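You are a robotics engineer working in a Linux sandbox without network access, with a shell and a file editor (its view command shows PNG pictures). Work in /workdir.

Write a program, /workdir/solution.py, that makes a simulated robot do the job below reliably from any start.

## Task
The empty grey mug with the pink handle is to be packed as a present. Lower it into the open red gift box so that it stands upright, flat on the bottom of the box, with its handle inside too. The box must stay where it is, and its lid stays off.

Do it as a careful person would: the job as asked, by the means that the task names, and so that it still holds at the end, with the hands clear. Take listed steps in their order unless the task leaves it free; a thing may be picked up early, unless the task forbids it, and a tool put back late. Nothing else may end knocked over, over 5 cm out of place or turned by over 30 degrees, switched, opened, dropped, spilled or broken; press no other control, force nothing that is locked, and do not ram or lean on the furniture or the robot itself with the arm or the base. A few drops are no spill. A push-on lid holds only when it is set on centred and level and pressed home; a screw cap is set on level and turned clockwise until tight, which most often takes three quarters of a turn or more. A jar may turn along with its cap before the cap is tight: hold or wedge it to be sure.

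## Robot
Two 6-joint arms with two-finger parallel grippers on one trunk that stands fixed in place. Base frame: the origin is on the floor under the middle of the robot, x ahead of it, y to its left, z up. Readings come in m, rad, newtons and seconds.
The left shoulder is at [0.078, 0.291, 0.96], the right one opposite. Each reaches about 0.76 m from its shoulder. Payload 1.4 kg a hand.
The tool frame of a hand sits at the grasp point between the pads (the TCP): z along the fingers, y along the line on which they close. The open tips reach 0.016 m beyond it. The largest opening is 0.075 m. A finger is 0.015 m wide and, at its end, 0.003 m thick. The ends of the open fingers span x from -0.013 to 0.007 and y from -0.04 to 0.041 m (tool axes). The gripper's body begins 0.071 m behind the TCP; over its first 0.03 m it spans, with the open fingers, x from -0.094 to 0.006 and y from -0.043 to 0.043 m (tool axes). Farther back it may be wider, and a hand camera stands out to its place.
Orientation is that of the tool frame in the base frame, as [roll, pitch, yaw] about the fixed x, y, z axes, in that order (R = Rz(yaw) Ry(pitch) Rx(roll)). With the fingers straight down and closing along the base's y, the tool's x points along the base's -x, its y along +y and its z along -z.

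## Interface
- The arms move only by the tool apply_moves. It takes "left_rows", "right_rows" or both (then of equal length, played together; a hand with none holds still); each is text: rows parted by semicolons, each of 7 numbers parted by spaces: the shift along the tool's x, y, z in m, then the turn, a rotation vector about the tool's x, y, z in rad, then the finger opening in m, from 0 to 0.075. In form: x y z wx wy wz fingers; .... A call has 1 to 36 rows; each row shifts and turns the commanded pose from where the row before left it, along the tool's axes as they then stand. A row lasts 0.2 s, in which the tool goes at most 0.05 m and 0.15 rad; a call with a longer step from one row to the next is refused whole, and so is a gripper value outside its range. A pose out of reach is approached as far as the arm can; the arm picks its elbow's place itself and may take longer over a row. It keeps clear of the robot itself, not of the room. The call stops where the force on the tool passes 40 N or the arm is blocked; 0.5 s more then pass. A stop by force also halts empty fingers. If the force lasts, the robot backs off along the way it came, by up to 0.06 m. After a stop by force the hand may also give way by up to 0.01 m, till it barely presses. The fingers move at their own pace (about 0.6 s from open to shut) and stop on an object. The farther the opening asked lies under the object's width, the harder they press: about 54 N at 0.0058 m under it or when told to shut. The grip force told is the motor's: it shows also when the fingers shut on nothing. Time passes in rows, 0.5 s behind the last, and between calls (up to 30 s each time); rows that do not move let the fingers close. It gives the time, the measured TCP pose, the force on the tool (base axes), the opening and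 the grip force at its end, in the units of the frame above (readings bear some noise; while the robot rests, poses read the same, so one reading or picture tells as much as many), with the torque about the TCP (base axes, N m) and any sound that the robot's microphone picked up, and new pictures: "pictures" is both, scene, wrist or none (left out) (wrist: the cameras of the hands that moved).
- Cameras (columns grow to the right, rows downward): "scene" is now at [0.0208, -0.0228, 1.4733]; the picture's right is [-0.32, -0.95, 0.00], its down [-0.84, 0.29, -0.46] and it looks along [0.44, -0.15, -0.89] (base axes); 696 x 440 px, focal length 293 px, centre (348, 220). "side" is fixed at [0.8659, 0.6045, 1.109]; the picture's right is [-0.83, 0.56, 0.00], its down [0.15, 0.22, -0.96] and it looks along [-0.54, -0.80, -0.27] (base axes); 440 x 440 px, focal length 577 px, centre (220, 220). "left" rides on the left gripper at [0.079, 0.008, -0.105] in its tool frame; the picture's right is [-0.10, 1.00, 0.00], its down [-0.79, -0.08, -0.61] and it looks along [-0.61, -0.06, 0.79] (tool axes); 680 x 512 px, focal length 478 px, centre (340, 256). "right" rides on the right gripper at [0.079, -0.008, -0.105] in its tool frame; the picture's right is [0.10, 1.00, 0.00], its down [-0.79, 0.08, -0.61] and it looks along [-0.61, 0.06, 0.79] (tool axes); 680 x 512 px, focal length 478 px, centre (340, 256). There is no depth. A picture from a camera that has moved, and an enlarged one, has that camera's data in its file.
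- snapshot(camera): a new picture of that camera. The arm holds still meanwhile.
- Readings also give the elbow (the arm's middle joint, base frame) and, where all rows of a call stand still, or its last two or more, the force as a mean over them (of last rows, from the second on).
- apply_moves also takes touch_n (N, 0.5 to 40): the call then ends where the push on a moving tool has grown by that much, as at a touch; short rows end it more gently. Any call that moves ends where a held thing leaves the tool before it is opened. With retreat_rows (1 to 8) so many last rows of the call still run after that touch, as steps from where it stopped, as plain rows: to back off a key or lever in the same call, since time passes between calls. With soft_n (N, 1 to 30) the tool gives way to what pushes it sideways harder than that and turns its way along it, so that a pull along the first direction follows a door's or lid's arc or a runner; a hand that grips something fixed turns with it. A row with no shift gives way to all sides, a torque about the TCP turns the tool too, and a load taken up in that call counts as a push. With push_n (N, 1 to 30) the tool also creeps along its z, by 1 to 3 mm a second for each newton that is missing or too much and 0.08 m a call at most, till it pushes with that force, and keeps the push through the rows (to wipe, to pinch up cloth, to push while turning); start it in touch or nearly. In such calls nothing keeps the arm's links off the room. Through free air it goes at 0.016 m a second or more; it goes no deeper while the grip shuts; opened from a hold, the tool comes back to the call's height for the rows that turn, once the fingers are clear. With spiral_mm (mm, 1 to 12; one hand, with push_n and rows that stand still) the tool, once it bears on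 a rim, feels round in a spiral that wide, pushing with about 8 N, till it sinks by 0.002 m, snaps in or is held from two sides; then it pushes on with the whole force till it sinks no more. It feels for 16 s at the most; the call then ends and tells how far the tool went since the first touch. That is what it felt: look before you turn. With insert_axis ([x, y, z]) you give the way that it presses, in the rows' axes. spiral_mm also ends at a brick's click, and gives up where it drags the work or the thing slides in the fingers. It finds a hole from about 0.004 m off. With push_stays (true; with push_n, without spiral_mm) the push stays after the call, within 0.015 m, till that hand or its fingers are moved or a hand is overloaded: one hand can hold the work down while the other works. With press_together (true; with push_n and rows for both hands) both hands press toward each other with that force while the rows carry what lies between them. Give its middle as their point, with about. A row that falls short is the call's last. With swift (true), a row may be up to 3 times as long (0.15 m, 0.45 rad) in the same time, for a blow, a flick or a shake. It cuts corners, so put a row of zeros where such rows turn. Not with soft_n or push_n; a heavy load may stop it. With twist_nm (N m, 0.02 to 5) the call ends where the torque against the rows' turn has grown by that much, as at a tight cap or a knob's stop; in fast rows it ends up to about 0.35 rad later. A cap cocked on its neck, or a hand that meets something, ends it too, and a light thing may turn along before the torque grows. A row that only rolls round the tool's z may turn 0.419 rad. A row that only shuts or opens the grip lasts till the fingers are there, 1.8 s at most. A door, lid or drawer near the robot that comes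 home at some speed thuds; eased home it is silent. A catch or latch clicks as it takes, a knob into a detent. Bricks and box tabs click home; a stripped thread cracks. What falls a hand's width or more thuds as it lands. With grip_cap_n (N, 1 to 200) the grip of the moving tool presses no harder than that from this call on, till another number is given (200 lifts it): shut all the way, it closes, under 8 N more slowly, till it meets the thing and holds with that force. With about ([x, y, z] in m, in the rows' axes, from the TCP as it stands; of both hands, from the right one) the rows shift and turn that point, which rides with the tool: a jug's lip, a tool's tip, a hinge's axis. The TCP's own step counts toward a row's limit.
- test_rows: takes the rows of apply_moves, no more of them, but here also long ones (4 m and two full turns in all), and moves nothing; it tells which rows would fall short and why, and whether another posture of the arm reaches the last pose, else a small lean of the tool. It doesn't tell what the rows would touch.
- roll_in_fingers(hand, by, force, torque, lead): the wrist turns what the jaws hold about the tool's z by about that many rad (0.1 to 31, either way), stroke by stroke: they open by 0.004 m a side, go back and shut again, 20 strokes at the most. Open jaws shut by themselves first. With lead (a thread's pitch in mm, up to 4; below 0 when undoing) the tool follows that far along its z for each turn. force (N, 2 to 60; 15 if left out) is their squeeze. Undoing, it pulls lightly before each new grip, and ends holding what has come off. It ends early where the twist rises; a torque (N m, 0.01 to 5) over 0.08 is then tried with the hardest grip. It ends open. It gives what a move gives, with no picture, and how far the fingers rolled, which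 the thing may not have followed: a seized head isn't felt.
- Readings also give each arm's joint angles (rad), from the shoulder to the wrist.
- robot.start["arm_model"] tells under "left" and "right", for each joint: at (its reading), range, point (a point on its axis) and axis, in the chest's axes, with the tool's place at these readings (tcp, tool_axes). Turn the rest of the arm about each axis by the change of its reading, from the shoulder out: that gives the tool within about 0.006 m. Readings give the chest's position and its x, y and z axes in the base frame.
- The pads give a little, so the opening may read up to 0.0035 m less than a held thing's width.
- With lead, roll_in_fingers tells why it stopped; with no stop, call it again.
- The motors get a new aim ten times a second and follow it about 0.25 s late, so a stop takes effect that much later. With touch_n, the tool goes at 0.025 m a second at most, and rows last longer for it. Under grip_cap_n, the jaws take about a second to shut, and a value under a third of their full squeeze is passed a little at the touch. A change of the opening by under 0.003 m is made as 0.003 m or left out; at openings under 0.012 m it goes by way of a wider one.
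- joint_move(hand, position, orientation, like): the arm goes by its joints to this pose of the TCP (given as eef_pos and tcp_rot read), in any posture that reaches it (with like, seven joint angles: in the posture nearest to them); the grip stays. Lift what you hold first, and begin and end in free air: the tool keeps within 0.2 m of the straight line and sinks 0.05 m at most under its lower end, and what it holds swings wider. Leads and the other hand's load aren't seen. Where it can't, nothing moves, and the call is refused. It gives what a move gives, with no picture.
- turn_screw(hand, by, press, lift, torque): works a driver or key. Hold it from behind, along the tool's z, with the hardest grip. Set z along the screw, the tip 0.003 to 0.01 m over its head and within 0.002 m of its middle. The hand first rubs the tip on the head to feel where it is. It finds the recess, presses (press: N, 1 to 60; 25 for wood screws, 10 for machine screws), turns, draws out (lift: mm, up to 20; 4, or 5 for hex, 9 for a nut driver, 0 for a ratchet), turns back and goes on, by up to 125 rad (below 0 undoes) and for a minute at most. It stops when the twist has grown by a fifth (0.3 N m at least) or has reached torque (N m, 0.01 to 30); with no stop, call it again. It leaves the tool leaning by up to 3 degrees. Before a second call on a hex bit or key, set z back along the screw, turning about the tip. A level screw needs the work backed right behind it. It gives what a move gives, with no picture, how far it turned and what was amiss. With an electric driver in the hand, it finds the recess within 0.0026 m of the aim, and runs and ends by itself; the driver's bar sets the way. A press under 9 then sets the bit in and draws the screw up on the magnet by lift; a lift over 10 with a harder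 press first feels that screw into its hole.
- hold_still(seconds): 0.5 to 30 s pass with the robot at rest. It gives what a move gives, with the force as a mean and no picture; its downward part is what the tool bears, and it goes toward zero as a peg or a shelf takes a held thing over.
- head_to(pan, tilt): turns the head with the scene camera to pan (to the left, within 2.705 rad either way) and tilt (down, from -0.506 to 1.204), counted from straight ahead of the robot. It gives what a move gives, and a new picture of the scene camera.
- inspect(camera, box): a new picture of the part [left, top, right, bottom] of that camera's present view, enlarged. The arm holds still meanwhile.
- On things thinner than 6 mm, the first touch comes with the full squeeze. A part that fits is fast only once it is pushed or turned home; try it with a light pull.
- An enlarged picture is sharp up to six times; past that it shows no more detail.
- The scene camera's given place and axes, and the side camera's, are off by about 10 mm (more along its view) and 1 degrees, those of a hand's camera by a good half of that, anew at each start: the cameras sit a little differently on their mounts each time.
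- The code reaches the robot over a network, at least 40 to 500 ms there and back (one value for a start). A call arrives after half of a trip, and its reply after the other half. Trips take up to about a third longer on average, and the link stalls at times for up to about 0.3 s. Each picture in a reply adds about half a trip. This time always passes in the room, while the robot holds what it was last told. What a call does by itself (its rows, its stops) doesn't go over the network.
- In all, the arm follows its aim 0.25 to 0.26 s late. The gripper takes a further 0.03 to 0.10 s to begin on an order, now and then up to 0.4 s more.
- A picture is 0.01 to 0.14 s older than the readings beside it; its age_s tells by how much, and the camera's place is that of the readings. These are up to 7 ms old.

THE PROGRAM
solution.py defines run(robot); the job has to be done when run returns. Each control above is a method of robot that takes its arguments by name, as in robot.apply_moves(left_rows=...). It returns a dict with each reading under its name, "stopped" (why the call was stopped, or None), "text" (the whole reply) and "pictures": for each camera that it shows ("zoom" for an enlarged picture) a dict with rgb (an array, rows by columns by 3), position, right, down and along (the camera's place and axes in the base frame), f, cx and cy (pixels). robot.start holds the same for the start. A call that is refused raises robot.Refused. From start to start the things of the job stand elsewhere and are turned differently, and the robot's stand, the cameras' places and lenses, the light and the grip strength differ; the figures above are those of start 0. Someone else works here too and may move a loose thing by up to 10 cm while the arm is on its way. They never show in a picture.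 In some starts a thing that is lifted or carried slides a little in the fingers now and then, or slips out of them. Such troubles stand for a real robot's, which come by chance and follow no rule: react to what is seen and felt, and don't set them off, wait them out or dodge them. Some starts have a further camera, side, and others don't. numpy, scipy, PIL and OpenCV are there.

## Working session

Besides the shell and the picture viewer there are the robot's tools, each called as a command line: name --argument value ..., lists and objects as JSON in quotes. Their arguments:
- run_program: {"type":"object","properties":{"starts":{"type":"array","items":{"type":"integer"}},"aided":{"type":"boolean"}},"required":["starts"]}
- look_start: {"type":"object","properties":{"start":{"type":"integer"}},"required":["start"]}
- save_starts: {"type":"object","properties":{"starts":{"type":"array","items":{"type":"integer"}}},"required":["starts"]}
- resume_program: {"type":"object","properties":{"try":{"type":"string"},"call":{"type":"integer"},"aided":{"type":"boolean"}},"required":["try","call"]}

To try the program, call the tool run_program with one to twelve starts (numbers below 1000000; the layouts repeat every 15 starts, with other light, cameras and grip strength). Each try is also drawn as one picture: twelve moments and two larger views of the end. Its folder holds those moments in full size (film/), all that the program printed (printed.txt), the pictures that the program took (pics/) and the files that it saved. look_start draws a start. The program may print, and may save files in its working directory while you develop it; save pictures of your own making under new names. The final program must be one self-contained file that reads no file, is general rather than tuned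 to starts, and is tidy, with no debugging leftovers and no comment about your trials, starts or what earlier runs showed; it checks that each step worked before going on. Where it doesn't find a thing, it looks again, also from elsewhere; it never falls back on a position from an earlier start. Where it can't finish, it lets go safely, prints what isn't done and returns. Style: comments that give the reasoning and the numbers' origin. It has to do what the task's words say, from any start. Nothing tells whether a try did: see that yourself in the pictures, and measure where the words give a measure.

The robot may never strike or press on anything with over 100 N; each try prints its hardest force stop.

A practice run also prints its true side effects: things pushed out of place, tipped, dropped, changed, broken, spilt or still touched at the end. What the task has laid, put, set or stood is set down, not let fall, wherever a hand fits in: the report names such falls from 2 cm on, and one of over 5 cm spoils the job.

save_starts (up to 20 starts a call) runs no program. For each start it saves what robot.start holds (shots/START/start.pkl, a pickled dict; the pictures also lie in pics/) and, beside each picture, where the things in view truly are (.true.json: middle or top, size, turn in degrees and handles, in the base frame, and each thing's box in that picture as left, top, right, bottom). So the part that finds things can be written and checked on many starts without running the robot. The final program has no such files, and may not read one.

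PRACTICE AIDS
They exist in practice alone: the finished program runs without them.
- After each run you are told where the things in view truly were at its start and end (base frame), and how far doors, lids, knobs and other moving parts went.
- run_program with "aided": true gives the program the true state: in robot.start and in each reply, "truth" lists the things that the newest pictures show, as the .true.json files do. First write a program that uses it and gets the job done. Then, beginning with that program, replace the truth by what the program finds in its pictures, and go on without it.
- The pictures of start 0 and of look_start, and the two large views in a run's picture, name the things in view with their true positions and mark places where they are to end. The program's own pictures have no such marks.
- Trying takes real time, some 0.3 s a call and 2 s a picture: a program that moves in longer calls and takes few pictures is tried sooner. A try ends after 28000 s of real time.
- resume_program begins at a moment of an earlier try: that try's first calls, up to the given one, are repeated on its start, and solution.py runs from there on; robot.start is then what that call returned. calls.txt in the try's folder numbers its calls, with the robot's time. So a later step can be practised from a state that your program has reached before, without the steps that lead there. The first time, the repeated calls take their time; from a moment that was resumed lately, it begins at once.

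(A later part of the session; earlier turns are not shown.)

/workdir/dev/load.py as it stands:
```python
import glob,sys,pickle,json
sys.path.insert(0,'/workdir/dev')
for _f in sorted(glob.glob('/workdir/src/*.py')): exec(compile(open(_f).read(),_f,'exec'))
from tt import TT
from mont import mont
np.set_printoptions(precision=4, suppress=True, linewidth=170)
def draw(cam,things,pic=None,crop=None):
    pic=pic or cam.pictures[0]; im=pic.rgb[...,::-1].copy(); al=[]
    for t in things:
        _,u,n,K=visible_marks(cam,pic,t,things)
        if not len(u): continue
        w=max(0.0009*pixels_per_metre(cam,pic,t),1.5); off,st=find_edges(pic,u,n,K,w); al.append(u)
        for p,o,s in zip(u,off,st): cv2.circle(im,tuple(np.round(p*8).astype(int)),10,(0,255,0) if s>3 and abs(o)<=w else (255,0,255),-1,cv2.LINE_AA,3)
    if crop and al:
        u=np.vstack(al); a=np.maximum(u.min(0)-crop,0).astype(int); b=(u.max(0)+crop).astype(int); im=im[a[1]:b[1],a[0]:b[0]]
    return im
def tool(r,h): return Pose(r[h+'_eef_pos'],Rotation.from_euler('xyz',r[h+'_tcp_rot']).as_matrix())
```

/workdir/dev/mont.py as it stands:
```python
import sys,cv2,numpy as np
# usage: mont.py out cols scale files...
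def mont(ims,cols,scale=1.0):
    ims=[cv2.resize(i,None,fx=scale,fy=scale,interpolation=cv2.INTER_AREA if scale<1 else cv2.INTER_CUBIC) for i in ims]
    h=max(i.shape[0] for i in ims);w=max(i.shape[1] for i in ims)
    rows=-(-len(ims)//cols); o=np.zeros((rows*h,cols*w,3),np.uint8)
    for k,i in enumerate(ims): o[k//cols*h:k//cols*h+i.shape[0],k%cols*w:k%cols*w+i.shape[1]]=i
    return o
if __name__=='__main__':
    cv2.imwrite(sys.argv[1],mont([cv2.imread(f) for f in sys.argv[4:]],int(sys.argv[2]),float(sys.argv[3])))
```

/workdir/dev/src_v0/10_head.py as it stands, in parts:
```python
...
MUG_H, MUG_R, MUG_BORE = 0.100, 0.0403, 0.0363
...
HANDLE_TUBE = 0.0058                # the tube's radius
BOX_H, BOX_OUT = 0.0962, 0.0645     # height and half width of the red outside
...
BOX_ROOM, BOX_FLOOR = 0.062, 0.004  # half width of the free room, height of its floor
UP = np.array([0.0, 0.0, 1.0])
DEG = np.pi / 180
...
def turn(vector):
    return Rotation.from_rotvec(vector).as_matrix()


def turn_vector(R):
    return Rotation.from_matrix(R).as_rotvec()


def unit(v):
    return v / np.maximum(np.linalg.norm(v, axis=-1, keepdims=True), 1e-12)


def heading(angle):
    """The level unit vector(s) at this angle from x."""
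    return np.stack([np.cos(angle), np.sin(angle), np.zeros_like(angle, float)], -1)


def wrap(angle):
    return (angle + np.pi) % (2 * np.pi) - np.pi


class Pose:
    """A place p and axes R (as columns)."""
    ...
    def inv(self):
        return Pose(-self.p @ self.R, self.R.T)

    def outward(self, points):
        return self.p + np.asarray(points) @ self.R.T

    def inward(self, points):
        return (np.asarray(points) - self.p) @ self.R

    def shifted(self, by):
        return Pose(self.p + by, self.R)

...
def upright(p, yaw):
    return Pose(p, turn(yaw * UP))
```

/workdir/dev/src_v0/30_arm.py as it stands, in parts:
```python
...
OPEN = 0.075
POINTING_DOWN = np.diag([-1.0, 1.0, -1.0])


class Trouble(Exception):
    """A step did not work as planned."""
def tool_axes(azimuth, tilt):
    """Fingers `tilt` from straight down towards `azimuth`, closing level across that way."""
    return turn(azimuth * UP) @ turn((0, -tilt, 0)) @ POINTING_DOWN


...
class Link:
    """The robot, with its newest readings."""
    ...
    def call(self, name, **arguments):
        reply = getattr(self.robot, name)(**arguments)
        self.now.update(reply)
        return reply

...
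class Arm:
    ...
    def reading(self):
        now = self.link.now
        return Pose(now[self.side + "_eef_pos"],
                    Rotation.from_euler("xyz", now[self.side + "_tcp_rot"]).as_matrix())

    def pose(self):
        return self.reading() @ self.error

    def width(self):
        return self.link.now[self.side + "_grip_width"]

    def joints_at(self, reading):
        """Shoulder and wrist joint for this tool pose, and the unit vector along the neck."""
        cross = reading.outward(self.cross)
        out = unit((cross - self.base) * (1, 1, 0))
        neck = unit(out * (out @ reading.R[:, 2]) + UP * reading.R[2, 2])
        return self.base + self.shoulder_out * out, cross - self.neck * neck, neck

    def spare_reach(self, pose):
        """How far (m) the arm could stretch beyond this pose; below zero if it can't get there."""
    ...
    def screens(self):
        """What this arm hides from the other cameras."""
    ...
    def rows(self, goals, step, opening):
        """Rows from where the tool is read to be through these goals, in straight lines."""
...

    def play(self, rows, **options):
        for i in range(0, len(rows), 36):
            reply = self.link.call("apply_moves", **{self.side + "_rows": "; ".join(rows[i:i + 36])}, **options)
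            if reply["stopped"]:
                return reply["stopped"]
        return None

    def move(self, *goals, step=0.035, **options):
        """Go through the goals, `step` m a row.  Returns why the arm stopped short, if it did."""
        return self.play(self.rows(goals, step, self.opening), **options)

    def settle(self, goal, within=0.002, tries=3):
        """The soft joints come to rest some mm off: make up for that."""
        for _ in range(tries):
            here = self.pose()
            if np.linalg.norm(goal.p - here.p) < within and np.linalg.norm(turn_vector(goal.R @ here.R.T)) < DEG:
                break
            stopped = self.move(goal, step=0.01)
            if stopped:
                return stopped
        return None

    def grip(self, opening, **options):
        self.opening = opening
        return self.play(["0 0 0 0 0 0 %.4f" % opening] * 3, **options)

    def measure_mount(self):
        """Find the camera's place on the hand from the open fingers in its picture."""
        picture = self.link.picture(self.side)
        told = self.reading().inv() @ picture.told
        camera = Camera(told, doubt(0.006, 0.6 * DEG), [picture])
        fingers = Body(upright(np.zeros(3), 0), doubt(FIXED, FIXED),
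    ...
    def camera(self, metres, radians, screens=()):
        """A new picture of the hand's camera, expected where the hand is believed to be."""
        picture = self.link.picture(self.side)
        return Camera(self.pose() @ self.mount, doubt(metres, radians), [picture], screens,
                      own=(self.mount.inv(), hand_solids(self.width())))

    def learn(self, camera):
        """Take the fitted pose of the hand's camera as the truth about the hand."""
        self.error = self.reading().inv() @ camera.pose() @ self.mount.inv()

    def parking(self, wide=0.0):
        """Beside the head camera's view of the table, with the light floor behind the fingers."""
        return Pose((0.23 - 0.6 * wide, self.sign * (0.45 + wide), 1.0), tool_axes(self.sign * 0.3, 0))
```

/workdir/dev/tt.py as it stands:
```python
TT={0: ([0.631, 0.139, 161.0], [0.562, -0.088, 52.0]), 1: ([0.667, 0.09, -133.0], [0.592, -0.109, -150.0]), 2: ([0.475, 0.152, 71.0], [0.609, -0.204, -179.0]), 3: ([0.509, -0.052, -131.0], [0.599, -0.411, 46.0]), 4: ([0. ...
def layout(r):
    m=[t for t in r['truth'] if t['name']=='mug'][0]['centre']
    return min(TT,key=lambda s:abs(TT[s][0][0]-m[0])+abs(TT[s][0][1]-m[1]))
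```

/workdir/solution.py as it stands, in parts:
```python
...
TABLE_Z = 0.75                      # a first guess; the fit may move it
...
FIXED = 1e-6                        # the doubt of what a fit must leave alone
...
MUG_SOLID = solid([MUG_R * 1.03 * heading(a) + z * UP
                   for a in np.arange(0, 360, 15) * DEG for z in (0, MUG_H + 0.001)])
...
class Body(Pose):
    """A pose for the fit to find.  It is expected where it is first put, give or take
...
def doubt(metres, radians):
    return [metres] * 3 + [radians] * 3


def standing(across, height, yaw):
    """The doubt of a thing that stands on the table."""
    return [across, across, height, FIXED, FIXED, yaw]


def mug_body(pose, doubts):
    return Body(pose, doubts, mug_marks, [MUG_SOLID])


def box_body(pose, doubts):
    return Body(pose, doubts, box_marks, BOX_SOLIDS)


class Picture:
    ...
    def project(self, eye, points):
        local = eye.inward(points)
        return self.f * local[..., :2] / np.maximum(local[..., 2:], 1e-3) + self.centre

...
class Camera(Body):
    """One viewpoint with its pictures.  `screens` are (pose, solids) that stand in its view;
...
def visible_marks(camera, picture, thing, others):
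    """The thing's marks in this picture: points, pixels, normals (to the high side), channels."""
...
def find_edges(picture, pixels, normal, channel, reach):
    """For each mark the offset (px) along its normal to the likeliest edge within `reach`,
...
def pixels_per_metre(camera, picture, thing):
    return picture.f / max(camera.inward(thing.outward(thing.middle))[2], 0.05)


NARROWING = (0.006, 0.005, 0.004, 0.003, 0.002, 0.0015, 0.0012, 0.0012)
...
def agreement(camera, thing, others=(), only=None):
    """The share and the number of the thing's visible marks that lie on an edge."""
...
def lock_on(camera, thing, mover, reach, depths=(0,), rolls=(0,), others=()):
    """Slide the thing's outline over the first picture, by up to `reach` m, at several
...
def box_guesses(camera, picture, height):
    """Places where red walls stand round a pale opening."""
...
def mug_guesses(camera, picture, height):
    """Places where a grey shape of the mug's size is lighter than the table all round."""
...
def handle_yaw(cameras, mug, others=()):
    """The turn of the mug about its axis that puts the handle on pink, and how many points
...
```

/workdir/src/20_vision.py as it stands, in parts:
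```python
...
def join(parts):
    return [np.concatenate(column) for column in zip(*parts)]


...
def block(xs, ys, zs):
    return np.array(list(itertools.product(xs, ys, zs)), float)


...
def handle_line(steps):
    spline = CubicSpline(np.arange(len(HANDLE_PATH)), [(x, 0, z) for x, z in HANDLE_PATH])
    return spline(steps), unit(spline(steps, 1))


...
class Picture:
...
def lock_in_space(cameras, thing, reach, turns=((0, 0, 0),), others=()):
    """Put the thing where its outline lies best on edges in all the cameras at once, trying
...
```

View /workdir/runs/006_start6/film.png

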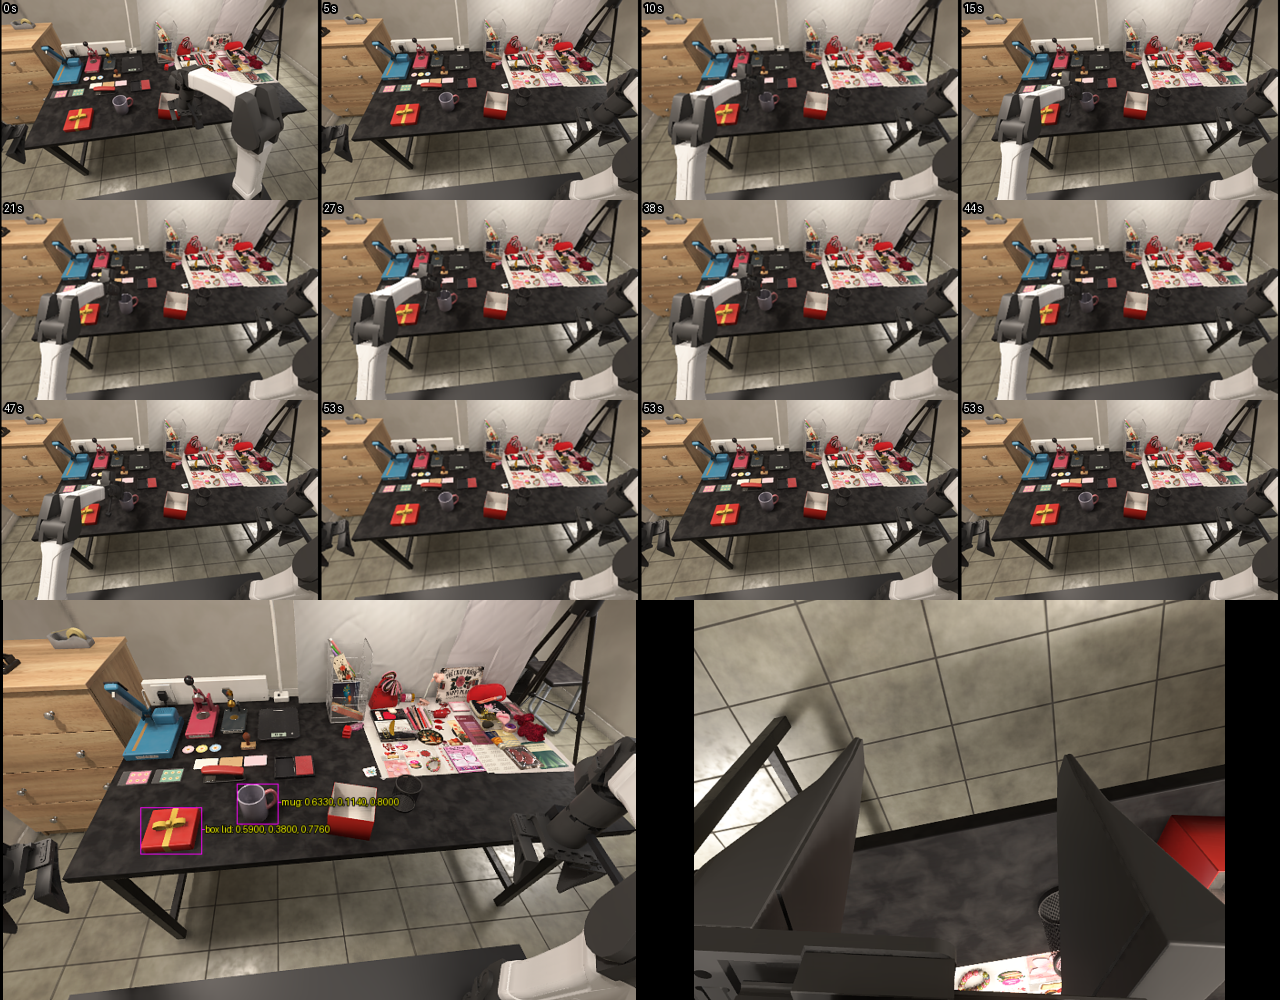

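```bash
cd /workdir && python3 - <<'EOF'
p='src/30_arm.py'; s=open(p).read()
s=s.replace('''POINTING_DOWN = np.diag([-1.0, 1.0, -1.0])
''','''POINTING_DOWN = np.diag([-1.0, 1.0, -1.0])
JOINT_STIFFNESS = (80.0, 80.0, 10.0)    # N m/rad of shoulder, elbow and wrist, from their sag under a load
''')
old=s[s.index('    def settle(self'):s.index('    def grip(self')]
new='''    def settle(self, goal, within=0.002, tries=3):
        """The soft joints come to rest some mm off: make up for that."""
        for _ in range(tries):
            here = self.pose()
            if np.linalg.norm(goal.p - here.p) < within and np.linalg.norm(turn_vector(goal.R @ here.R.T)) < DEG:
                break
            self.move(goal, step=0.01)

    def braced(self, goal, weight, at):
        """The goal to ask for so that the arm ends at `goal` while it takes up `weight` (N,
        below zero to give it off) that hangs at the point `at`."""
        shoulder, wrist, _ = self.joints_at(self.reading())
        axis = np.cross(unit((wrist - self.base) * (1, 1, 0)), UP)
        shift, swing = np.zeros(3), np.zeros(3)
        for joint, stiffness in zip((shoulder, self.link.now[self.side + "_elbow"], wrist), JOINT_STIFFNESS):
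            bend = axis * (np.cross(at - joint, weight * UP) @ axis) / stiffness
            shift, swing = shift + np.cross(bend, goal.p - joint), swing + bend
        return Pose(goal.p + shift, turn(swing) @ goal.R)

'''
s=s.replace(old,new)
old=s[s.index('    def play(self'):s.index('    def settle(self')]
new='''    def play(self, rows, **options):
        for i in range(0, len(rows), 36):
            reply = self.link.call("apply_moves", **{self.side + "_rows": "; ".join(rows[i:i + 36])}, **options)
            if reply["stopped"]:
                raise Trouble("the %s arm was stopped (%s)" % (self.side, reply["stopped"]))

    def move(self, *goals, step=0.035, **options):
        """Go through the goals, `step` m a row."""
        self.play(self.rows(goals, step, self.opening), **options)

'''
s=s.replace(old,new)
s=s.replace('''        return self.play(["0 0 0 0 0 0 %.4f" % opening] * 3, **options)''','''        self.play(["0 0 0 0 0 0 %.4f" % opening] * 3, **options)''')
s=s.replace('''    def learn(self, camera):
        """Take the fitted pose of the hand's camera as the truth about the hand."""
        self.error = self.reading().inv() @ camera.pose() @ self.mount.inv()
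''','''    def learn(self, seen, in_hand):
        """Something that rides at `in_hand` was seen at `seen`: that tells where the hand is."""
        self.error = self.reading().inv() @ seen @ in_hand.inv()

    def azimuth_to(self, point):
        return np.arctan2(point[1] - self.base[1], point[0] - self.base[0])
''')
open(p,'w').write(s)
EOF
cat > src/40_plan.py <<'EOF'
# ---------------------------------------------------------------------------
# Planning.  The mug is wider than the hand opens, so it is pinched by its wall.
# The arms reach it only with the hand tilted; the fingers then close across the
# arm's direction, on the mug's left or right side, which also leaves the hand
# above the box.  How the hand is turned at each end sets the handle into a
# corner of the box, the only place where it has room to spare.
# ---------------------------------------------------------------------------
FINGER_TIP = np.array([0.0065, 0, 0.017])       # the lowest point of a tilted pad
APPROACH_OPENING = 0.045            # 20 mm of play on each side of the wall
RELEASE_OPENING = 0.019             # 5 mm a side more than a pinch reads
CARRY_HEIGHT = BOX_H + 0.026        # of the mug's foot: clears the box after a slide in the fingers
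TILTS = np.arange(20, 64, 4) * DEG  # beyond 60 degrees the palm comes down to the box's rim
SWINGS = np.arange(-32, 33, 4) * DEG            # of the hand, away from its arm's own direction
NO_WAY = 1000.0                     # the cost of what can't be done


def grip_on(side, tilt):
    """The tool's pose on a mug whose x is the hand's azimuth; `side` is 1 on its left."""
    # The flatter the finger, the longer the chord of the wall that it spans: keep that
    # under 40 mm, and put its middle where the wall runs along the pads.
    depth = min(0.030, 0.028 - 0.0004 * (tilt / DEG - 45))
    ahead = 0.45 * depth * (np.tan(tilt) + np.tan(tilt - 45 * DEG))
    R = tool_axes(0, tilt)
    return Pose((ahead, side * MUG_BORE, MUG_H - depth) - R @ FINGER_TIP, R)


def finger_points(opening):
    """The backs of both fingers along their two edges, in the tool frame."""
    behind = np.linspace(-0.017, 0.05, 14)
    thickness = np.interp(behind, (-0.017, 0.0097, 0.0217, 0.05), (0.002, 0.0067, 0.012, 0.025))
    far_edge = np.interp(behind, (-0.017, -0.0078, 0.0097, 0.05), (-0.004, -0.0131, -0.0245, -0.06))
    return np.vstack([np.c_[x, side * (opening / 2 + thickness), -behind]
                      for x in (np.full(14, 0.0075), far_edge) for side in (-1, 1)])


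def housing_points(arm):
    """The corners of the hand camera's housing and of the palm, in the tool frame."""
    return np.vstack([arm.mount.outward(block((-0.023, 0, 0.023), (-0.023, 0, 0.023), (-0.025, 0.003))),
                      block((0.016,), (-0.05, 0, 0.05), (-0.06, -0.1))])


HANDLE_POINTS = handle_line(np.linspace(0, 6, 19))[0]
MUG_POINTS = np.vstack([MUG_R * heading(np.arange(0, 360, 7.5) * DEG)]
                       + [HANDLE_POINTS + HANDLE_TUBE * heading(a * DEG) for a in range(-90, 91, 45)])


def gap_to_box(points, box):
    """How far the nearest of these points stays from the outside of the box."""
    local = box.inward(points)
    return np.maximum(abs(local[:, :2]).max(1) - BOX_OUT, local[:, 2] - BOX_H).min()


def lowered_points(held):
    """All that goes below the box's rim, in the frame of a mug held at `held`."""
    fingers = held.inward(finger_points(RELEASE_OPENING))
    return np.vstack([MUG_POINTS, fingers[fingers[:, 2] < BOX_H - BOX_FLOOR + 0.005]])


def seat(box, yaw, points):
    """Where a mug with this yaw stands best in the box, and the play it then has each way."""
    flat = (points @ turn((yaw - box.yaw) * UP).T)[:, :2]
    low, high = flat.min(0), flat.max(0)
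    return upright(box.outward(np.r_[-(low + high) / 2, BOX_FLOOR]), yaw), BOX_ROOM - (high - low).max() / 2


def shortfall(value, least, ample):
    """The cost of a margin: none from `ample` on, 10 at `least`, no way under that."""
    return NO_WAY if value < least else 10 * max(0.0, (ample - value) / (ample - least)) ** 2


def reach_cost(arm, tool, lift, least):
    return shortfall(min(arm.spare_reach(tool), arm.spare_reach(tool.shifted(lift * UP))), least, 0.045)


def swing_cost(swing):
    """Turned sideways, the camera behind the hand comes near whatever stands beside."""
    return (swing / (20 * DEG)) ** 2


def best_seat(arm, held, box, least_spare=0.015):
    """The cheapest way to stand a mug held like this in the box: (cost, the mug's pose)."""
    points, housing = lowered_points(held), housing_points(arm)
    pointing = held.inv().R[:, 2] - held.inv().R[:, 0]      # the hand's azimuth, at any tilt
    straight = arm.azimuth_to(box.p) - np.arctan2(pointing[1], pointing[0])
    best = (NO_WAY, None)
    for swing in SWINGS:
        mug, play = seat(box, straight + swing, points)
        cost = swing_cost(swing) + 2 * shortfall(play, 0.005, 0.014)
        if cost < best[0]:
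            tool = mug @ held.inv()
            cost += (reach_cost(arm, tool, CARRY_HEIGHT, least_spare)
                     + shortfall(gap_to_box(tool.outward(housing), box), 0.008, 0.02))
            if cost < best[0]:
                best = (cost, mug)
    return best


def grasps(arms, mug, box, lift):
    """All ways to take the mug and raise it by `lift`, cheapest first: (cost, arm, held)."""
    found, fingers = [], finger_points(APPROACH_OPENING)
    for arm, side, tilt, swing in itertools.product(arms, (-1, 1), TILTS, SWINGS):
        tool = upright(mug.p, arm.azimuth_to(mug.p) + swing) @ grip_on(side, tilt)
        # A steep hand pinches deeper and keeps its camera high; one on the mug's outer
        # side hides less from the head.
        cost = (swing_cost(swing) + (max(tilt - 36 * DEG, 0) / (9 * DEG)) ** 2 + (side != arm.sign)
                + reach_cost(arm, tool, lift, 0.015))
        if cost < NO_WAY:
            held = tool.inv() @ mug
            to_handle = np.linalg.norm(held.outward(HANDLE_POINTS)[:, None] - fingers, axis=2).min()
            hand = tool.outward(np.vstack([fingers, housing_points(arm)]))
            cost += shortfall(to_handle - HANDLE_TUBE, 0.008, 0.018) + shortfall(gap_to_box(hand, box), 0.008, 0.025)
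            if cost < NO_WAY:
                found.append((cost, arm, held))
    return sorted(found, key=lambda way: way[0])


def best_packing(arms, mug, box):
    """The cheapest way to take the mug and stand it in the box: (cost, arm, held)."""
    best = (NO_WAY, None, None)
    for cost, arm, held in grasps(arms, mug, box, CARRY_HEIGHT):
        if cost >= best[0]:
            break
        cost += best_seat(arm, held, box)[0]
        if cost < best[0]:
            best = (cost, arm, held)
    return best


EOF
cat > dev/p1.py <<'EOF'
exec(open('dev/load.py').read())
import time
class FR:
    def __init__(s,st): s.start=st
st=pickle.load(open('shots/0/start.pkl','rb'))
link=Link(FR(st)); arms=[Arm(link,h) for h in('left','right')]
for a in arms: a.mount=a.reading().inv()@Picture(st['pictures'][a.side]).told
def describe(arms,mug,box):
    t=time.time(); c,a,held=best_packing(arms,mug,box)
    if a is None: return 'none %.1fs'%(time.time()-t)
    G=mug@held.inv(); tilt=np.arccos(-G.R[2,2]); az=np.arctan2(G.R[1,2],G.R[0,2]); c2,m=best_seat(a,held,box); T=m@held.inv(); az2=np.arctan2(T.R[1,2],T.R[0,2])
    return 'cost %5.1f (%4.1f) %5s side %2d tilt %2.0f swing %3.0f %3.0f handle %4.0f play %.1f spare %.0f %.0f gap %.0f  %.1fs'%(c,c2,a.side,np.sign(np.cross(heading(az),G.p-mug.p)[2]),tilt/DEG,(az-a.azimuth_to(mug.p))/DEG,(az2-a.azimuth_to(box.p))/DEG,wrap(mug.yaw-az)/DEG,seat(box,m.yaw,lowered_points(held))[1]*1e3,a.spare_reach(G.shifted(CARRY_HEIGHT*UP))*1e3,a.spare_reach(T.shifted(CARRY_HEIGHT*UP))*1e3,gap_to_box(T.outward(housing_points(a)),box)*1e3,time.time()-t)
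def truth(s):
    (x,y,w),(bx,by,bw)=TT[s]; w=(w+17)*DEG
    return upright(np.array([x,y,.75])-.019*heading(w),w),upright((bx,by,.75),bw*DEG)
if __name__=='__main__':
  for s in TT: print(s,describe(arms,*truth(s)))
EOF
python3 dev/p1.py
```

```text
0 cost  11.8 ( 6.5)  left side  1 tilt 56 swing -12  12 handle -155 play 10.5 spare 44 29 gap 19  0.2s
1 cost  26.6 (17.4)  left side  1 tilt 60 swing  -8  24 handle  -91 play 8.5 spare 32 19 gap 16  0.1s
2 cost   5.7 ( 0.4) right side  1 tilt 48 swing   0  -4 handle   42 play 12.8 spare 38 79 gap 25  0.4s
3 cost   1.2 ( 0.7) right side -1 tilt 40 swing  12 -12 handle -156 play 12.9 spare 59 44 gap 25  0.2s
4 none 0.2s
5 cost  17.5 ( 7.1) right side -1 tilt 60 swing -12  -8 handle   27 play 9.1 spare 29 87 gap 16  0.2s
6 none 0.2s
7 cost   8.4 ( 2.0) right side  1 tilt 56 swing   0  24 handle  124 play 12.6 spare 38 159 gap 19  0.7s
8 cost   8.2 ( 0.5)  left side  1 tilt 56 swing -32   8 handle  115 play 12.9 spare 54 45 gap 19  0.1s
9 cost   4.3 ( 1.2) right side -1 tilt 48 swing -16  20 handle -128 play 13.1 spare 37 53 gap 25  0.2s
10 none 0.1s
11 cost  11.0 ( 5.9)  left side  1 tilt 56 swing  -8  12 handle  -35 play 9.5 spare 128 38 gap 19  0.4s
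12 cost   9.5 ( 1.2) right side  1 tilt 52 swing  16  20 handle   13 play 13.0 spare 36 87 gap 23  0.2s
13 cost   8.1 ( 1.8) right side -1 tilt 56 swing   0  24 handle  -50 play 12.8 spare 39 90 gap 19  0.2s
14 none 0.1s
```

```bash
cd /workdir && cat > src/50_job.py <<'EOF'
# ---------------------------------------------------------------------------
# The job.
# ---------------------------------------------------------------------------
MUG_WEIGHT = 3.4                    # N, from the force readings with and without it
HEAD_VIEWS = [(-0.1, 0.87, 0.0), (-0.5, 0.8, 0.1), (0.35, 0.8, 0.1)]     # pan, tilt, arms wider by
SMALL_TURNS = [(0, 0, 0)] + [5 * DEG * heading(k * 60 * DEG) for k in range(6)]


def level(v):
    return unit(v * (1, 1, 0))


def still(thing):
    """The thing as something to measure a camera by."""
    return Body(thing, doubt(FIXED, FIXED), thing.marks, thing.solids)


class Job:
    def __init__(self, robot):
        self.link = Link(robot)
        self.arms = [Arm(self.link, side) for side in ("left", "right")]
        self.eye = self.wide = None     # the head camera's fitted pose and its whole view
        self.box = self.mug = None
        self.arm = self.held = None     # the arm at work and the mug's pose in its hand
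        self.taken_at = None            # that arm's reading where it took the mug; None if it holds none
        self.watcher = None             # the other arm, while its camera looks on

    # --- the head camera ---------------------------------------------------
    def zoom(self, point, radius):
        middle = self.wide.project(self.eye, point)
        half = radius * self.wide.f / np.linalg.norm(point - self.eye.p)
        low = np.clip(middle - half, 0, self.wide.size - 20)
        high = np.clip(middle + half, low + 20, self.wide.size)
        reply = self.link.call("inspect", camera="scene", box=[int(v) for v in (*low, *high)])
        return Picture(reply["pictures"]["zoom"])

    def head(self, *pictures, doubts=doubt(FIXED, FIXED)):
        return Camera(self.eye, doubts, pictures, [s for arm in self.arms for s in arm.screens()])

    def find_box(self):
        """The box and an enlarged picture of it, or None twice."""
        known = [self.box.pose()] if self.box else []
        for guess in known + box_guesses(self.eye, self.wide, TABLE_Z):
            camera = self.head(self.zoom(guess.p + 0.05 * UP, 0.13))
            box = box_body(guess, [0.03, 0.03, 0.015, 0.02, 0.02, 0.3])
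            lock_on(camera, box, box, 0.02)
            fit([camera], [box], (0.01, 0.008) + NARROWING)
            share, hits = agreement(camera, box)
            if share > 0.65 and hits > 45:
                return box, camera.pictures[0]
        return None, None

    def find_mug(self, box, box_picture):
        """The mug, in the box or on the table, and an enlarged picture of it, or None twice."""
        for guess in [None] + mug_guesses(self.eye, self.wide, TABLE_Z):
            camera = self.head(box_picture if guess is None else self.zoom(guess.p + 0.05 * UP, 0.1))
            mug = Body(guess or box.shifted(BOX_FLOOR * UP), [0.03, 0.03, 0.015, 0.02, 0.02, FIXED],
                       body_marks, [MUG_SOLID])
            lock_on(camera, mug, mug, 0.03, others=[box])
            fit([camera], [mug, still(box)], (0.006,) + NARROWING)
            share, hits = agreement(camera, mug, [box])
            if share > 0.7 and hits > 60:
                yaw, pink = handle_yaw([camera], mug, [box])
                if pink > 1:            # the pen pot has the mug's size, but no handle
                    return mug_body(mug @ upright(np.zeros(3), yaw), mug.doubt), camera.pictures[0]
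        return None, None

    def survey(self):
        """Find box and mug, with the arms out of the way.  That both stand level also
        corrects the head camera's told pose, which is good to 10 mm and a degree."""
        for pan, tilt, wider in HEAD_VIEWS:
            for arm in self.arms:
                arm.park(wider)
            self.wide = Picture(self.link.call("head_to", pan=pan, tilt=tilt)["pictures"]["scene"])
            self.eye = self.wide.told
            box, box_picture = self.find_box()
            mug, mug_picture = self.find_mug(box, box_picture) if box else (None, None)
            if mug:
                break
        else:
            raise Trouble("I can't find the mug standing upright" if box else "I can't find the box")
        inside = abs(box.inward(mug.p)[:2]).max() < BOX_OUT + MUG_R - 0.01
        box.expected, box.doubt = upright(np.r_[box.p[:2], TABLE_Z], box.yaw), standing(0.05, 0.0005, 0.5)
        mug.expected = upright(np.r_[mug.p[:2], TABLE_Z + inside * BOX_FLOOR], mug.yaw)
        mug.doubt = [0.05, 0.05, 0.01, 0.1, 0.1, 0.5] if inside else standing(0.05, 0.0005, 0.5)
        camera = self.head(*{id(p): p for p in (box_picture, mug_picture)}.values(), doubts=doubt(0.01, DEG))
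        fit([camera], [box, mug])
        self.eye, self.box, self.mug = camera.pose(), box, mug

    def packed(self):
        """Upright, down on the floor (a mug on its handle would be 15 mm higher), all inside."""
        mug = self.box.inv() @ self.mug
        return (mug.lean < 4 * DEG and mug.p[2] < BOX_FLOOR + 0.008
                and abs(mug.outward(MUG_POINTS)[:, :2]).max() < BOX_ROOM + 0.003)

    # --- taking the mug ----------------------------------------------------
    def check_unmoved(self):
        """Someone may have moved mug or box since the survey."""
        apart = np.linalg.norm(self.mug.p - self.box.p)
        camera = self.head(self.zoom((self.mug.p + self.box.p) / 2 + 0.05 * UP, apart / 2 + 0.1))
        for name, thing in (("mug", self.mug), ("box", self.box)):
            share, hits = agreement(camera, thing, [self.mug, self.box])
            if share < 0.5 and hits < 35 and (share == 0 or hits / share > 30):
                raise Trouble("the %s is no longer where it was" % name)

    def locate_hand(self, reach):
        """The readings can be 20 mm and 7 degrees off: find the hand from the mug in its camera."""
        camera = self.arm.camera(0.012, 4 * DEG)
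        mug = Body(self.mug, doubt(FIXED, FIXED), body_marks)
        lock_on(camera, mug, camera, reach, depths=np.arange(-0.02, 0.021, 0.01), rolls=(-0.07, 0, 0.07),
                others=[self.box])
        fit([camera], [mug, still(self.box)])
        share, hits = agreement(camera, mug, [self.box])
        if share < 0.6 or hits < 30:
            raise Trouble("the hand's camera doesn't find the mug where it was")
        self.arm.learn(camera.pose(), self.arm.mount)

    def take(self, arm, held):
        self.arm, self.held = arm, held
        grasp = self.mug @ held.inv()
        stand_off = grasp.shifted(-0.1 * level(grasp.R[:, 2] - grasp.R[:, 0]) + 0.08 * UP)
        over = grasp.shifted(0.042 * UP)            # the tips 12 mm or more above the rim
        arm.opening = APPROACH_OPENING
        arm.move(stand_off.shifted(0.06 * UP), stand_off)
        self.check_unmoved()
        self.locate_hand(0.05)
        arm.move(stand_off, over, step=0.02)
        self.locate_hand(0.012)
        arm.settle(over)
        arm.move(grasp, step=0.01)
        arm.settle(grasp)
        if np.linalg.norm(arm.pose().p - grasp.p) > 0.006:
            raise Trouble("the fingers don't get down over the mug's wall")
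        arm.grip(0.0)
        self.held, self.taken_at = arm.pose().inv() @ self.mug, arm.reading()
        self.check_grip()

    def check_grip(self):
        """Flat pads on the curved 4 mm wall read 6 to 12 mm."""
        if not 0.003 < self.arm.width() < 0.016:
            raise Trouble("the fingers don't hold the mug's wall")

    def in_hand(self):
        return self.arm.pose() @ self.held

    def lift(self, height):
        """Straight up: without bracing, the weight would bend the arm and drag the mug by 2 cm."""
        arm, start = self.arm, self.arm.pose()
        arm.move(arm.braced(start.shifted(0.025 * UP), MUG_WEIGHT, self.in_hand().p), step=0.008)
        arm.move(start.shifted(height * UP), step=0.015)
        arm.settle(start.shifted(height * UP), within=0.004)
        self.check_grip()

    # --- watching the held mug ---------------------------------------------
    def post_watcher(self):
        """The head can't tell near from far to a few mm; the free hand's camera, from the side, can."""
        watcher = self.watcher = next(arm for arm in self.arms if arm is not self.arm)
        watcher.opening = OPEN
        watcher.move(lookout(watcher, self.box.p + 0.11 * UP, self.eye.p))
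        camera, box = watcher.camera(0.015, 4 * DEG, self.arm.screens()), still(self.box)
        mug = still(mug_body(self.in_hand(), doubt(FIXED, FIXED)))
        camera.screens.append((mug, mug.solids))
        lock_on(camera, box, camera, 0.08, depths=np.arange(-0.03, 0.031, 0.015), rolls=np.arange(-6, 7, 3) * DEG)
        fit([camera], [box])
        share, hits = agreement(camera, box)
        if share < 0.6 or hits < 30:
            raise Trouble("the free hand's camera doesn't find the box")
        watcher.learn(camera.pose(), watcher.mount)

    def watch(self, reach, turns=((0, 0, 0),)):
        """Measure the held mug and the box, and from the mug, where the hand is."""
        mug = mug_body(self.in_hand(), doubt(0.006, 3 * DEG))
        box = box_body(self.box, standing(0.005, FIXED, 2 * DEG))
        apart = np.linalg.norm(mug.p - box.p)
        cameras = [self.head(self.zoom((mug.p + box.p) / 2 + 0.05 * UP, apart / 2 + 0.1))]
        if self.watcher:
            cameras.append(self.watcher.camera(0.003, 0.5 * DEG, self.arm.screens()))
        lock_in_space(cameras, mug, (reach,) * 3, turns, [box])
        fit(cameras, [box, mug], NARROWING[2:])
        for name, thing in (("box", box), ("mug", mug)):
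            if max(agreement(camera, thing, [box, mug])[0] for camera in cameras) < 0.55:
                raise Trouble("I can't see the %s where it should be" % name)
        self.box = box
        self.arm.learn(mug, self.held)

    # --- setting it down ---------------------------------------------------
    def steer(self, mug):
        """Bring the held mug to this pose, downwards in short steps that each mend the last."""
        arm, goal, stalls = self.arm, mug @ self.held.inv(), 0
        while (drop := arm.pose().p[2] - goal.p[2]) > 0.012:
            arm.move(goal.shifted((drop - 0.012) * UP), step=0.006)
            stalls = stalls + 1 if arm.pose().p[2] - goal.p[2] > drop - 0.003 else 0
            if stalls > 3:                          # friction accounts for 25 mm of lost travel at most
                raise Trouble("something stops the mug on its way down")
        arm.settle(goal, within=0.0015, tries=4)
        self.check_grip()

    def set_down(self, mug):
        """Feel for the ground under this pose, hand the weight over to it, and let go."""
        arm, goal, stalls = self.arm, mug @ self.held.inv(), 0
        for _ in range(30):
            height = arm.pose().p[2] - goal.p[2]
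            arm.move(goal.shifted((height - 0.005) * UP), step=0.005)
            stalls = stalls + 1 if arm.pose().p[2] - goal.p[2] > height - 0.0015 else 0
            if stalls >= (2 if height < 0.008 else 7):
                break
        else:
            raise Trouble("I feel no ground under the mug")
        if height > 0.015:
            raise Trouble("something stops the mug on its way down")
        # Two stalled steps have given off a third of the weight; with most of the rest
        # off too, the arm doesn't spring up when the fingers open.
        rest = goal.shifted((arm.pose().p[2] - goal.p[2]) * UP)
        arm.move(arm.braced(rest, -0.5 * MUG_WEIGHT, mug.p), step=0.005)
        self.let_go()

    def let_go(self):
        self.arm.grip(RELEASE_OPENING)
        self.taken_at = None
        self.arm.move(self.arm.pose().shifted(0.06 * UP), step=0.01)

    def choose_seat(self):
        cost, mug = best_seat(self.arm, self.held, self.box, least_spare=0.005)
        if cost >= NO_WAY:
            raise Trouble("held like this, the mug doesn't go into the box")
        return mug.yaw

    def pack(self, arm, held):
        self.take(arm, held)
        self.lift(CARRY_HEIGHT)
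        self.watch(0.015, SMALL_TURNS)
        points, yaw = lowered_points(self.held), self.choose_seat()
        above = seat(self.box, yaw, points)[0].shifted((CARRY_HEIGHT - BOX_FLOOR) * UP)
        arm.move(above @ self.held.inv(), step=0.02)
        self.post_watcher()
        self.watch(0.025, SMALL_TURNS)
        # The foot's heights over the box's floor at which it is measured and centred again.
        for height in (CARRY_HEIGHT - BOX_FLOOR, BOX_H + 0.004, 0.06, 0.022):
            for _ in range(4):
                goal, play = seat(self.box, yaw, points)
                self.steer(goal.shifted(height * UP))
                self.watch(0.009)
                mug = self.box.inv() @ self.in_hand()
                if (BOX_ROOM - abs(mug.outward(points)[:, :2]).max() > min(0.008, 0.6 * play)
                        and mug.lean < 3 * DEG):
                    break
            else:
                raise Trouble("the mug won't stay centred over the box")
        self.set_down(seat(self.box, yaw, points)[0])

    def withdraw(self):
        """Both hands up, back and away from the things."""
        if self.arm:
            hand = self.arm.pose()
            self.arm.move(hand.shifted(-0.1 * level(hand.p - self.arm.base) + 0.06 * UP))
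        for arm in self.arms:
            arm.park()
        self.arm = self.watcher = None

    def attempt(self):
        self.survey()
        if self.packed():
            return True
        cost, arm, held = best_packing(self.arms, self.mug, self.box)
        if cost >= NO_WAY:
            raise Trouble("no plan")
        self.pack(arm, held)
        self.withdraw()
        self.survey()
        return self.packed()


def run(robot):
    job = Job(robot)
    for arm in job.arms:
        arm.park()
        arm.measure_mount()
    try:
        print("packed:", job.attempt())
    except Trouble as trouble:
        print("Not done:", trouble)
EOF
python3 - <<'EOF'
p='/workdir/src/30_arm.py'; s=open(p).read()
old=s[s.index('    def parking(self'):]
new='''    def park(self, wider=0.0):
        """Beside the head camera's view of the table, with the light floor behind the open fingers."""
        goal = Pose((0.23 - 0.6 * wider, self.sign * (0.45 + wider), 1.0), tool_axes(self.sign * 0.3, 0))
        if np.linalg.norm(self.pose().p - goal.p) > 0.04:
            self.opening = OPEN
            self.move(goal)


'''
s=s.replace(old,new); open(p,'w').write(s)
p='/workdir/src/40_plan.py'; s=open(p).read()
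s+='''def lookout(arm, target, head):
    """Where this arm holds its camera to see the target from as far beside the head as it can."""
    best, heads_view = (-1, None), unit(target - head)
    for azimuth, slope, distance in itertools.product(np.arange(-120, 121, 10) * DEG, (30 * DEG, 40 * DEG),
                                                      (0.36, 0.42, 0.48, 0.56)):
        view = np.cos(slope) * heading(azimuth) - np.sin(slope) * UP
        # The fingertips stand 37 degrees off the tool's z in the picture; look just past them.
        R = tool_axes(azimuth, 90 * DEG - slope - 29 * DEG)
        tool = Pose(target - distance * view - R @ arm.mount.p, R)
        merit = np.linalg.norm(np.cross(view, heads_view)) / distance
        if (merit > best[0] and arm.sign * np.cross(view, heads_view)[2] > 0
                and abs(wrap(azimuth - arm.azimuth_to(tool.p))) < 70 * DEG
                and 0.03 < arm.spare_reach(tool) < 0.3):
            best = (merit, tool)
    if best[1] is None:
        raise Trouble("the free hand has no place to look from")
    return best[1]


'''
open(p,'w').write(s)
EOF
cat > dev/hook.py <<'EOF'


# ======================= development hook =======================
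import pickle as _pk, time as _tm, traceback as _tb
def _r(x,k=1e3,n=1): return np.round(np.asarray(x,float)*k,n).tolist()
class _Rec:
    def __init__(s,robot): s._r=robot; s.log=[]; s.start=robot.start; s.Refused=robot.Refused
    def __getattr__(s,n):
        f=getattr(s._r,n)
        def g(**k):
            r=f(**k); s.log.append((n,k,r))
            if r.get('stopped') or 'sound' in r.get('text','') : print('   !!',len(s.log),n,r.get('stopped'),[l for l in r['text'].split('\n') if 'sound' in l or 'stop' in l])
            return r
        return g
_S={'n':0,'fits':[]}
def _draw(cam,things,pic):
    im=pic.rgb[...,::-1].copy()
    for t in things:
        _,u,n,K=visible_marks(cam,pic,t,things)
        if not len(u): continue
        w=max(0.0009*pixels_per_metre(cam,pic,t),1.5); off,st=find_edges(pic,u,n,K,w)
        for p,o,s in zip(u,off,st): cv2.circle(im,tuple(np.round(p*8).astype(int)),9,(0,255,0) if s>3 and abs(o)<=w else (255,0,255),-1,cv2.LINE_AA,3)
    return im
_fit=fit
def fit(cameras,things,*a,**k):
    import sys
    _fit(cameras,things,*a,**k); _S['n']+=1; who=sys._getframe(1).f_code.co_name
    ims=[_draw(c,things,p) for c in cameras for p in c.pictures]; H=max(i.shape[0] for i in ims)
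    cv2.imwrite('fit%03d_%s.jpg'%(_S['n'],who),np.hstack([np.pad(i,((0,H-i.shape[0]),(0,0),(0,0))) for i in ims]),[1,90])
    s='fit%03d c%d %s'%(_S['n'],len(_S['rec'].log),who)
    for t in things:
        s+=' | '+' '.join('%.2f/%d'%agreement(c,t,things) for c in cameras)
        if t.doubt[0]>1e-5: s+=' p%s y%.0f l%.1f d%s'%(_r(t.p),t.yaw/DEG,t.lean/DEG,_r(t.p-t.expected.p))
    for c in cameras:
        if c.doubt[0]>1e-5: s+=' | cam%s %s'%(_r(c.p-c.expected.p,n=0),_r(turn_vector(c.R@c.expected.R.T),1/DEG))
    print(s)
    _S['fits'].append((who,len(_S['rec'].log),[(c.p,c.R,c.expected.p,c.expected.R,c.doubt) for c in cameras],[(t.p,t.R,getattr(t.marks,'__name__',''),t.expected.p,t.expected.R,t.doubt) for t in things]))
def _wrap(cls,name,after=None):
    f=getattr(cls,name)
    def g(self,*a,**k):
        try: r=f(self,*a,**k)
        except Trouble as e: print('  ##',name,'trouble:',e); raise
        if after: after(self,r,*a,**k)
        return r
    setattr(cls,name,g)
def _truth(link): return [(t['name'][-3:],t['centre'],t['yaw'],t['tilt'],t['foot_top_z'][0]) for t in link.now.get('truth',[]) if t['name'] in('mug','gift box') and 'centre' in t]
def _state(tag):
    def f(j,r,*a,**k):
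        if j.arm is None or j.held is None: print(' >',tag); return
        m=j.in_hand(); b=j.box.inv()@m
        print(' >',tag,'c%d t%.0f'%(len(_S['rec'].log),j.link.now['clock']),'mug',_r(m.p,n=0),'inbox',_r(b.p),'yaw %.0f lean %.1f'%(b.yaw/DEG,b.lean/DEG),'w %.1f'%(j.arm.width()*1e3),'Fz',j.link.now[j.arm.side+'_wrist_force'][2],'spare %.0f'%(j.arm.spare_reach(j.arm.pose())*1e3),*(['off',_r(m.p-a[0].p)] if a and isinstance(a[0],Pose) else []),*_truth(j.link))
    return f
for _n in('take','lift','steer','set_down','let_go'): _wrap(Job,_n,_state(_n))
_wrap(Job,'survey',lambda j,r:print(' > survey packed',j.packed(),*_truth(j.link)))
_bp=best_packing
def best_packing(arms,mug,box):
    c,a,held=_bp(arms,mug,box)
    if a:
        G=mug@held.inv(); az=np.arctan2(G.R[1,2],G.R[0,2]); c2,m=best_seat(a,held,box)
        print(' > plan cost %.1f %s side %d tilt %.0f swing %.0f handle %.0f play %.1f'%(c,a.side,np.sign(np.cross(heading(az),G.p-mug.p)[2]),np.arccos(-G.R[2,2])/DEG,(az-a.azimuth_to(mug.p))/DEG,wrap(mug.yaw-az)/DEG,seat(box,m.yaw,lowered_points(held))[1]*1e3))
    return c,a,held
_run=run
def run(robot):
    rec=_S['rec']=_Rec(robot); t=_tm.process_time()
    try: _run(rec)
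    except Exception: print(_tb.format_exc())
    finally:
        _pk.dump((rec.start,rec.log),open('log.pkl','wb')); _pk.dump(_S['fits'],open('fits.pkl','wb')); print('calls',len(rec.log),'cpu %.0f'%(_tm.process_time()-t))
EOF
cat > build.sh <<'EOF'
#!/bin/sh
cd /workdir; cat src/*.py > solution.py; [ "$1" = final ] || cat dev/hook.py >> solution.py; python3 -c "import ast;ast.parse(open('solution.py').read())"
EOF
chmod +x build.sh; ./build.sh; cat > dev/p2.py <<'EOF'
exec(open('dev/p1.py').read().split("if __name__")[0])
for s in TT:
    m,b=truth(s)
    for a in arms:
        t=b.p+.11*UP; h=np.array([.02,-.02,1.47])
        try: T=lookout(a,t,h); c=T@a.mount; print(s,a.side,T.p,c.p,'d %.2f ang %.0f'%(np.linalg.norm(c.p-t),np.arccos(unit(t-c.p)@unit(t-h))/DEG),a.spare_reach(T))
        except Trouble as e: print(s,a.side,e)
EOF
python3 dev/p2.py
```

```text
0 left [0.4897 0.0876 0.9914] [0.4554 0.205  1.04  ] d 0.36 ang 50 0.03786665850995741
0 right [ 0.49   -0.2639  0.9909] [ 0.4554 -0.381   1.04  ] d 0.36 ang 60 0.05118903724474422
1 left [0.4903 0.0513 0.9914] [0.4361 0.161  1.04  ] d 0.36 ang 43 0.03549227509150654
1 right [ 0.4905 -0.2698  0.9909] [ 0.4361 -0.379   1.04  ] d 0.36 ang 55 0.06286011797234503
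2 left [0.4207 0.1063 1.0914] [0.3665 0.216  1.14  ] d 0.56 ang 36 0.03435191454504588
2 right [ 0.5075 -0.3648  0.9909] [ 0.4531 -0.474   1.04  ] d 0.36 ang 61 0.030333764277225894
3 left the free hand has no place to look from
3 right [ 0.4308 -0.4995  0.9909] [ 0.329  -0.5669  1.04  ] d 0.36 ang 52 0.06835180498986393
4 left [0.4582 0.0639 1.0514] [0.3858 0.1624 1.1   ] d 0.48 ang 33 0.03247583412414118
4 right [ 0.5252 -0.2967  0.9909] [ 0.4526 -0.3948  1.04  ] d 0.36 ang 50 0.043314018147088185
5 left [0.4816 0.0521 1.0214] [0.4092 0.1506 1.07  ] d 0.42 ang 35 0.03112682387733634
5 right [ 0.5152 -0.2687  0.9909] [ 0.4426 -0.3668  1.04  ] d 0.36 ang 49 0.054514300404474914
6 left [0.4533 0.0393 1.0214] [0.3991 0.149  1.07  ] d 0.42 ang 39 0.04088841580124636
6 right [ 0.4795 -0.3268  0.9909] [ 0.4251 -0.436   1.04  ] d 0.36 ang 59 0.062071744124069184
7 left [0.4567 0.0116 0.9914] [0.4224 0.129  1.04  ] d 0.36 ang 45 0.037743209123463684
7 right [ 0.4275 -0.3248  0.9909] [ 0.3731 -0.434   1.04  ] d 0.36 ang 59 0.10181872791640972
8 left [0.4577 0.0706 0.9914] [0.4234 0.188  1.04  ] d 0.36 ang 49 0.058054515258565975
8 right [ 0.458  -0.2809  0.9909] [ 0.4234 -0.398   1.04  ] d 0.36 ang 61 0.07460984112627284
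9 left [0.4673 0.0473 1.0214] [0.4131 0.157  1.07  ] d 0.42 ang 39 0.03385326246927939
9 right [ 0.4935 -0.3188  0.9909] [ 0.4391 -0.428   1.04  ] d 0.36 ang 58 0.05278545259337036
10 left [0.4199 0.0812 1.0914] [0.3315 0.1657 1.14  ] d 0.56 ang 26 0.03702589261807804
10 right [ 0.5527 -0.2624  0.9909] [ 0.4642 -0.3464  1.04  ] d 0.36 ang 42 0.033603439068703445
11 left [0.4983 0.1053 0.9914] [0.4441 0.215  1.04  ] d 0.36 ang 46 0.04499302742505695
11 right [ 0.4985 -0.2158  0.9909] [ 0.4441 -0.325   1.04  ] d 0.36 ang 51 0.05896892069424714
12 left [0.4556 0.0171 1.0214] [0.3832 0.1156 1.07  ] d 0.42 ang 32 0.03544674006371129
12 right [ 0.5155 -0.3238  0.9909] [ 0.4611 -0.433   1.04  ] d 0.36 ang 58 0.03411269390348809
13 left [0.4444 0.0593 1.0514] [0.3902 0.169  1.1   ] d 0.48 ang 37 0.03469438945613562
13 right [ 0.4965 -0.3518  0.9909] [ 0.4421 -0.461   1.04  ] d 0.36 ang 60 0.04258335048748374
14 left [0.3924 0.0063 1.0514] [0.3382 0.116  1.1   ] d 0.48 ang 33 0.04716566625185581
14 right [ 0.4182 -0.3847  0.9909] [ 0.3456 -0.4828  1.04  ] d 0.36 ang 57 0.10272966728030797
```

```bash
cd /workdir && python3 - <<'EOF'
p='/workdir/src/40_plan.py'; s=open(p).read()
s=s.replace('''itertools.product(np.arange(-120, 121, 10) * DEG, (30 * DEG, 40 * DEG),
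                                                      (0.36, 0.42, 0.48, 0.56)):''','''itertools.product(np.arange(-120, 121, 6) * DEG, np.arange(16, 41, 8) * DEG,
                                                      np.arange(0.36, 0.8, 0.04)):''')
s=s.replace('''                and 0.03 < arm.spare_reach(tool) < 0.3):''','''                and tool.p[2] > TABLE_Z + 0.21 and 0.025 < arm.spare_reach(tool) < 0.3):''')
open(p,'w').write(s)
EOF
./build.sh; python3 dev/p2.py | grep left
```

```text
0 left [0.5122 0.1083 0.9708] [0.4936 0.2337 1.0064] d 0.36 ang 60 0.03957224602204529
1 left [0.522  0.081  0.9708] [0.4904 0.2038 1.0064] d 0.36 ang 55 0.0356096964470598
2 left [0.5404 0.0807 0.9636] [0.5211 0.2097 0.9813] d 0.44 ang 58 0.033742081437305615
3 left [ 0.4773 -0.0619  0.9857] [0.4445 0.0644 1.0033] d 0.52 ang 41 0.04180268641562346
4 left [0.555  0.12   0.9636] [0.5223 0.2463 0.9813] d 0.44 ang 57 0.038059723793247624
5 left [0.535  0.0433 0.9708] [0.4786 0.1568 1.0064] d 0.36 ang 45 0.029710944840176112
6 left [0.511  0.024  0.9708] [0.4794 0.1468 1.0064] d 0.36 ang 51 0.02900041749968929
7 left [0.4792 0.0323 0.9708] [0.4606 0.1577 1.0064] d 0.36 ang 54 0.04915333527954352
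8 left [0.501  0.0955 0.9708] [0.4956 0.2221 1.0064] d 0.36 ang 62 0.0368842157595376
9 left [0.5055 0.0237 0.9708] [0.4612 0.1424 1.0064] d 0.36 ang 47 0.04054703415449573
10 left [0.5767 0.1182 0.9636] [0.531  0.2404 0.9813] d 0.44 ang 54 0.030799144154746327
11 left [0.53   0.135  0.9708] [0.4984 0.2578 1.0064] d 0.36 ang 58 0.03758159222849833
12 left [0.5484 0.1217 0.9636] [0.5291 0.2507 0.9813] d 0.44 ang 61 0.030662365003430503
13 left [ 0.5085 -0.0093  0.9708] [0.4642 0.1094 1.0064] d 0.36 ang 45 0.025623637396250232
14 left [0.5076 0.0463 0.9636] [0.5018 0.1766 0.9813] d 0.44 ang 59 0.04331633012134711
```

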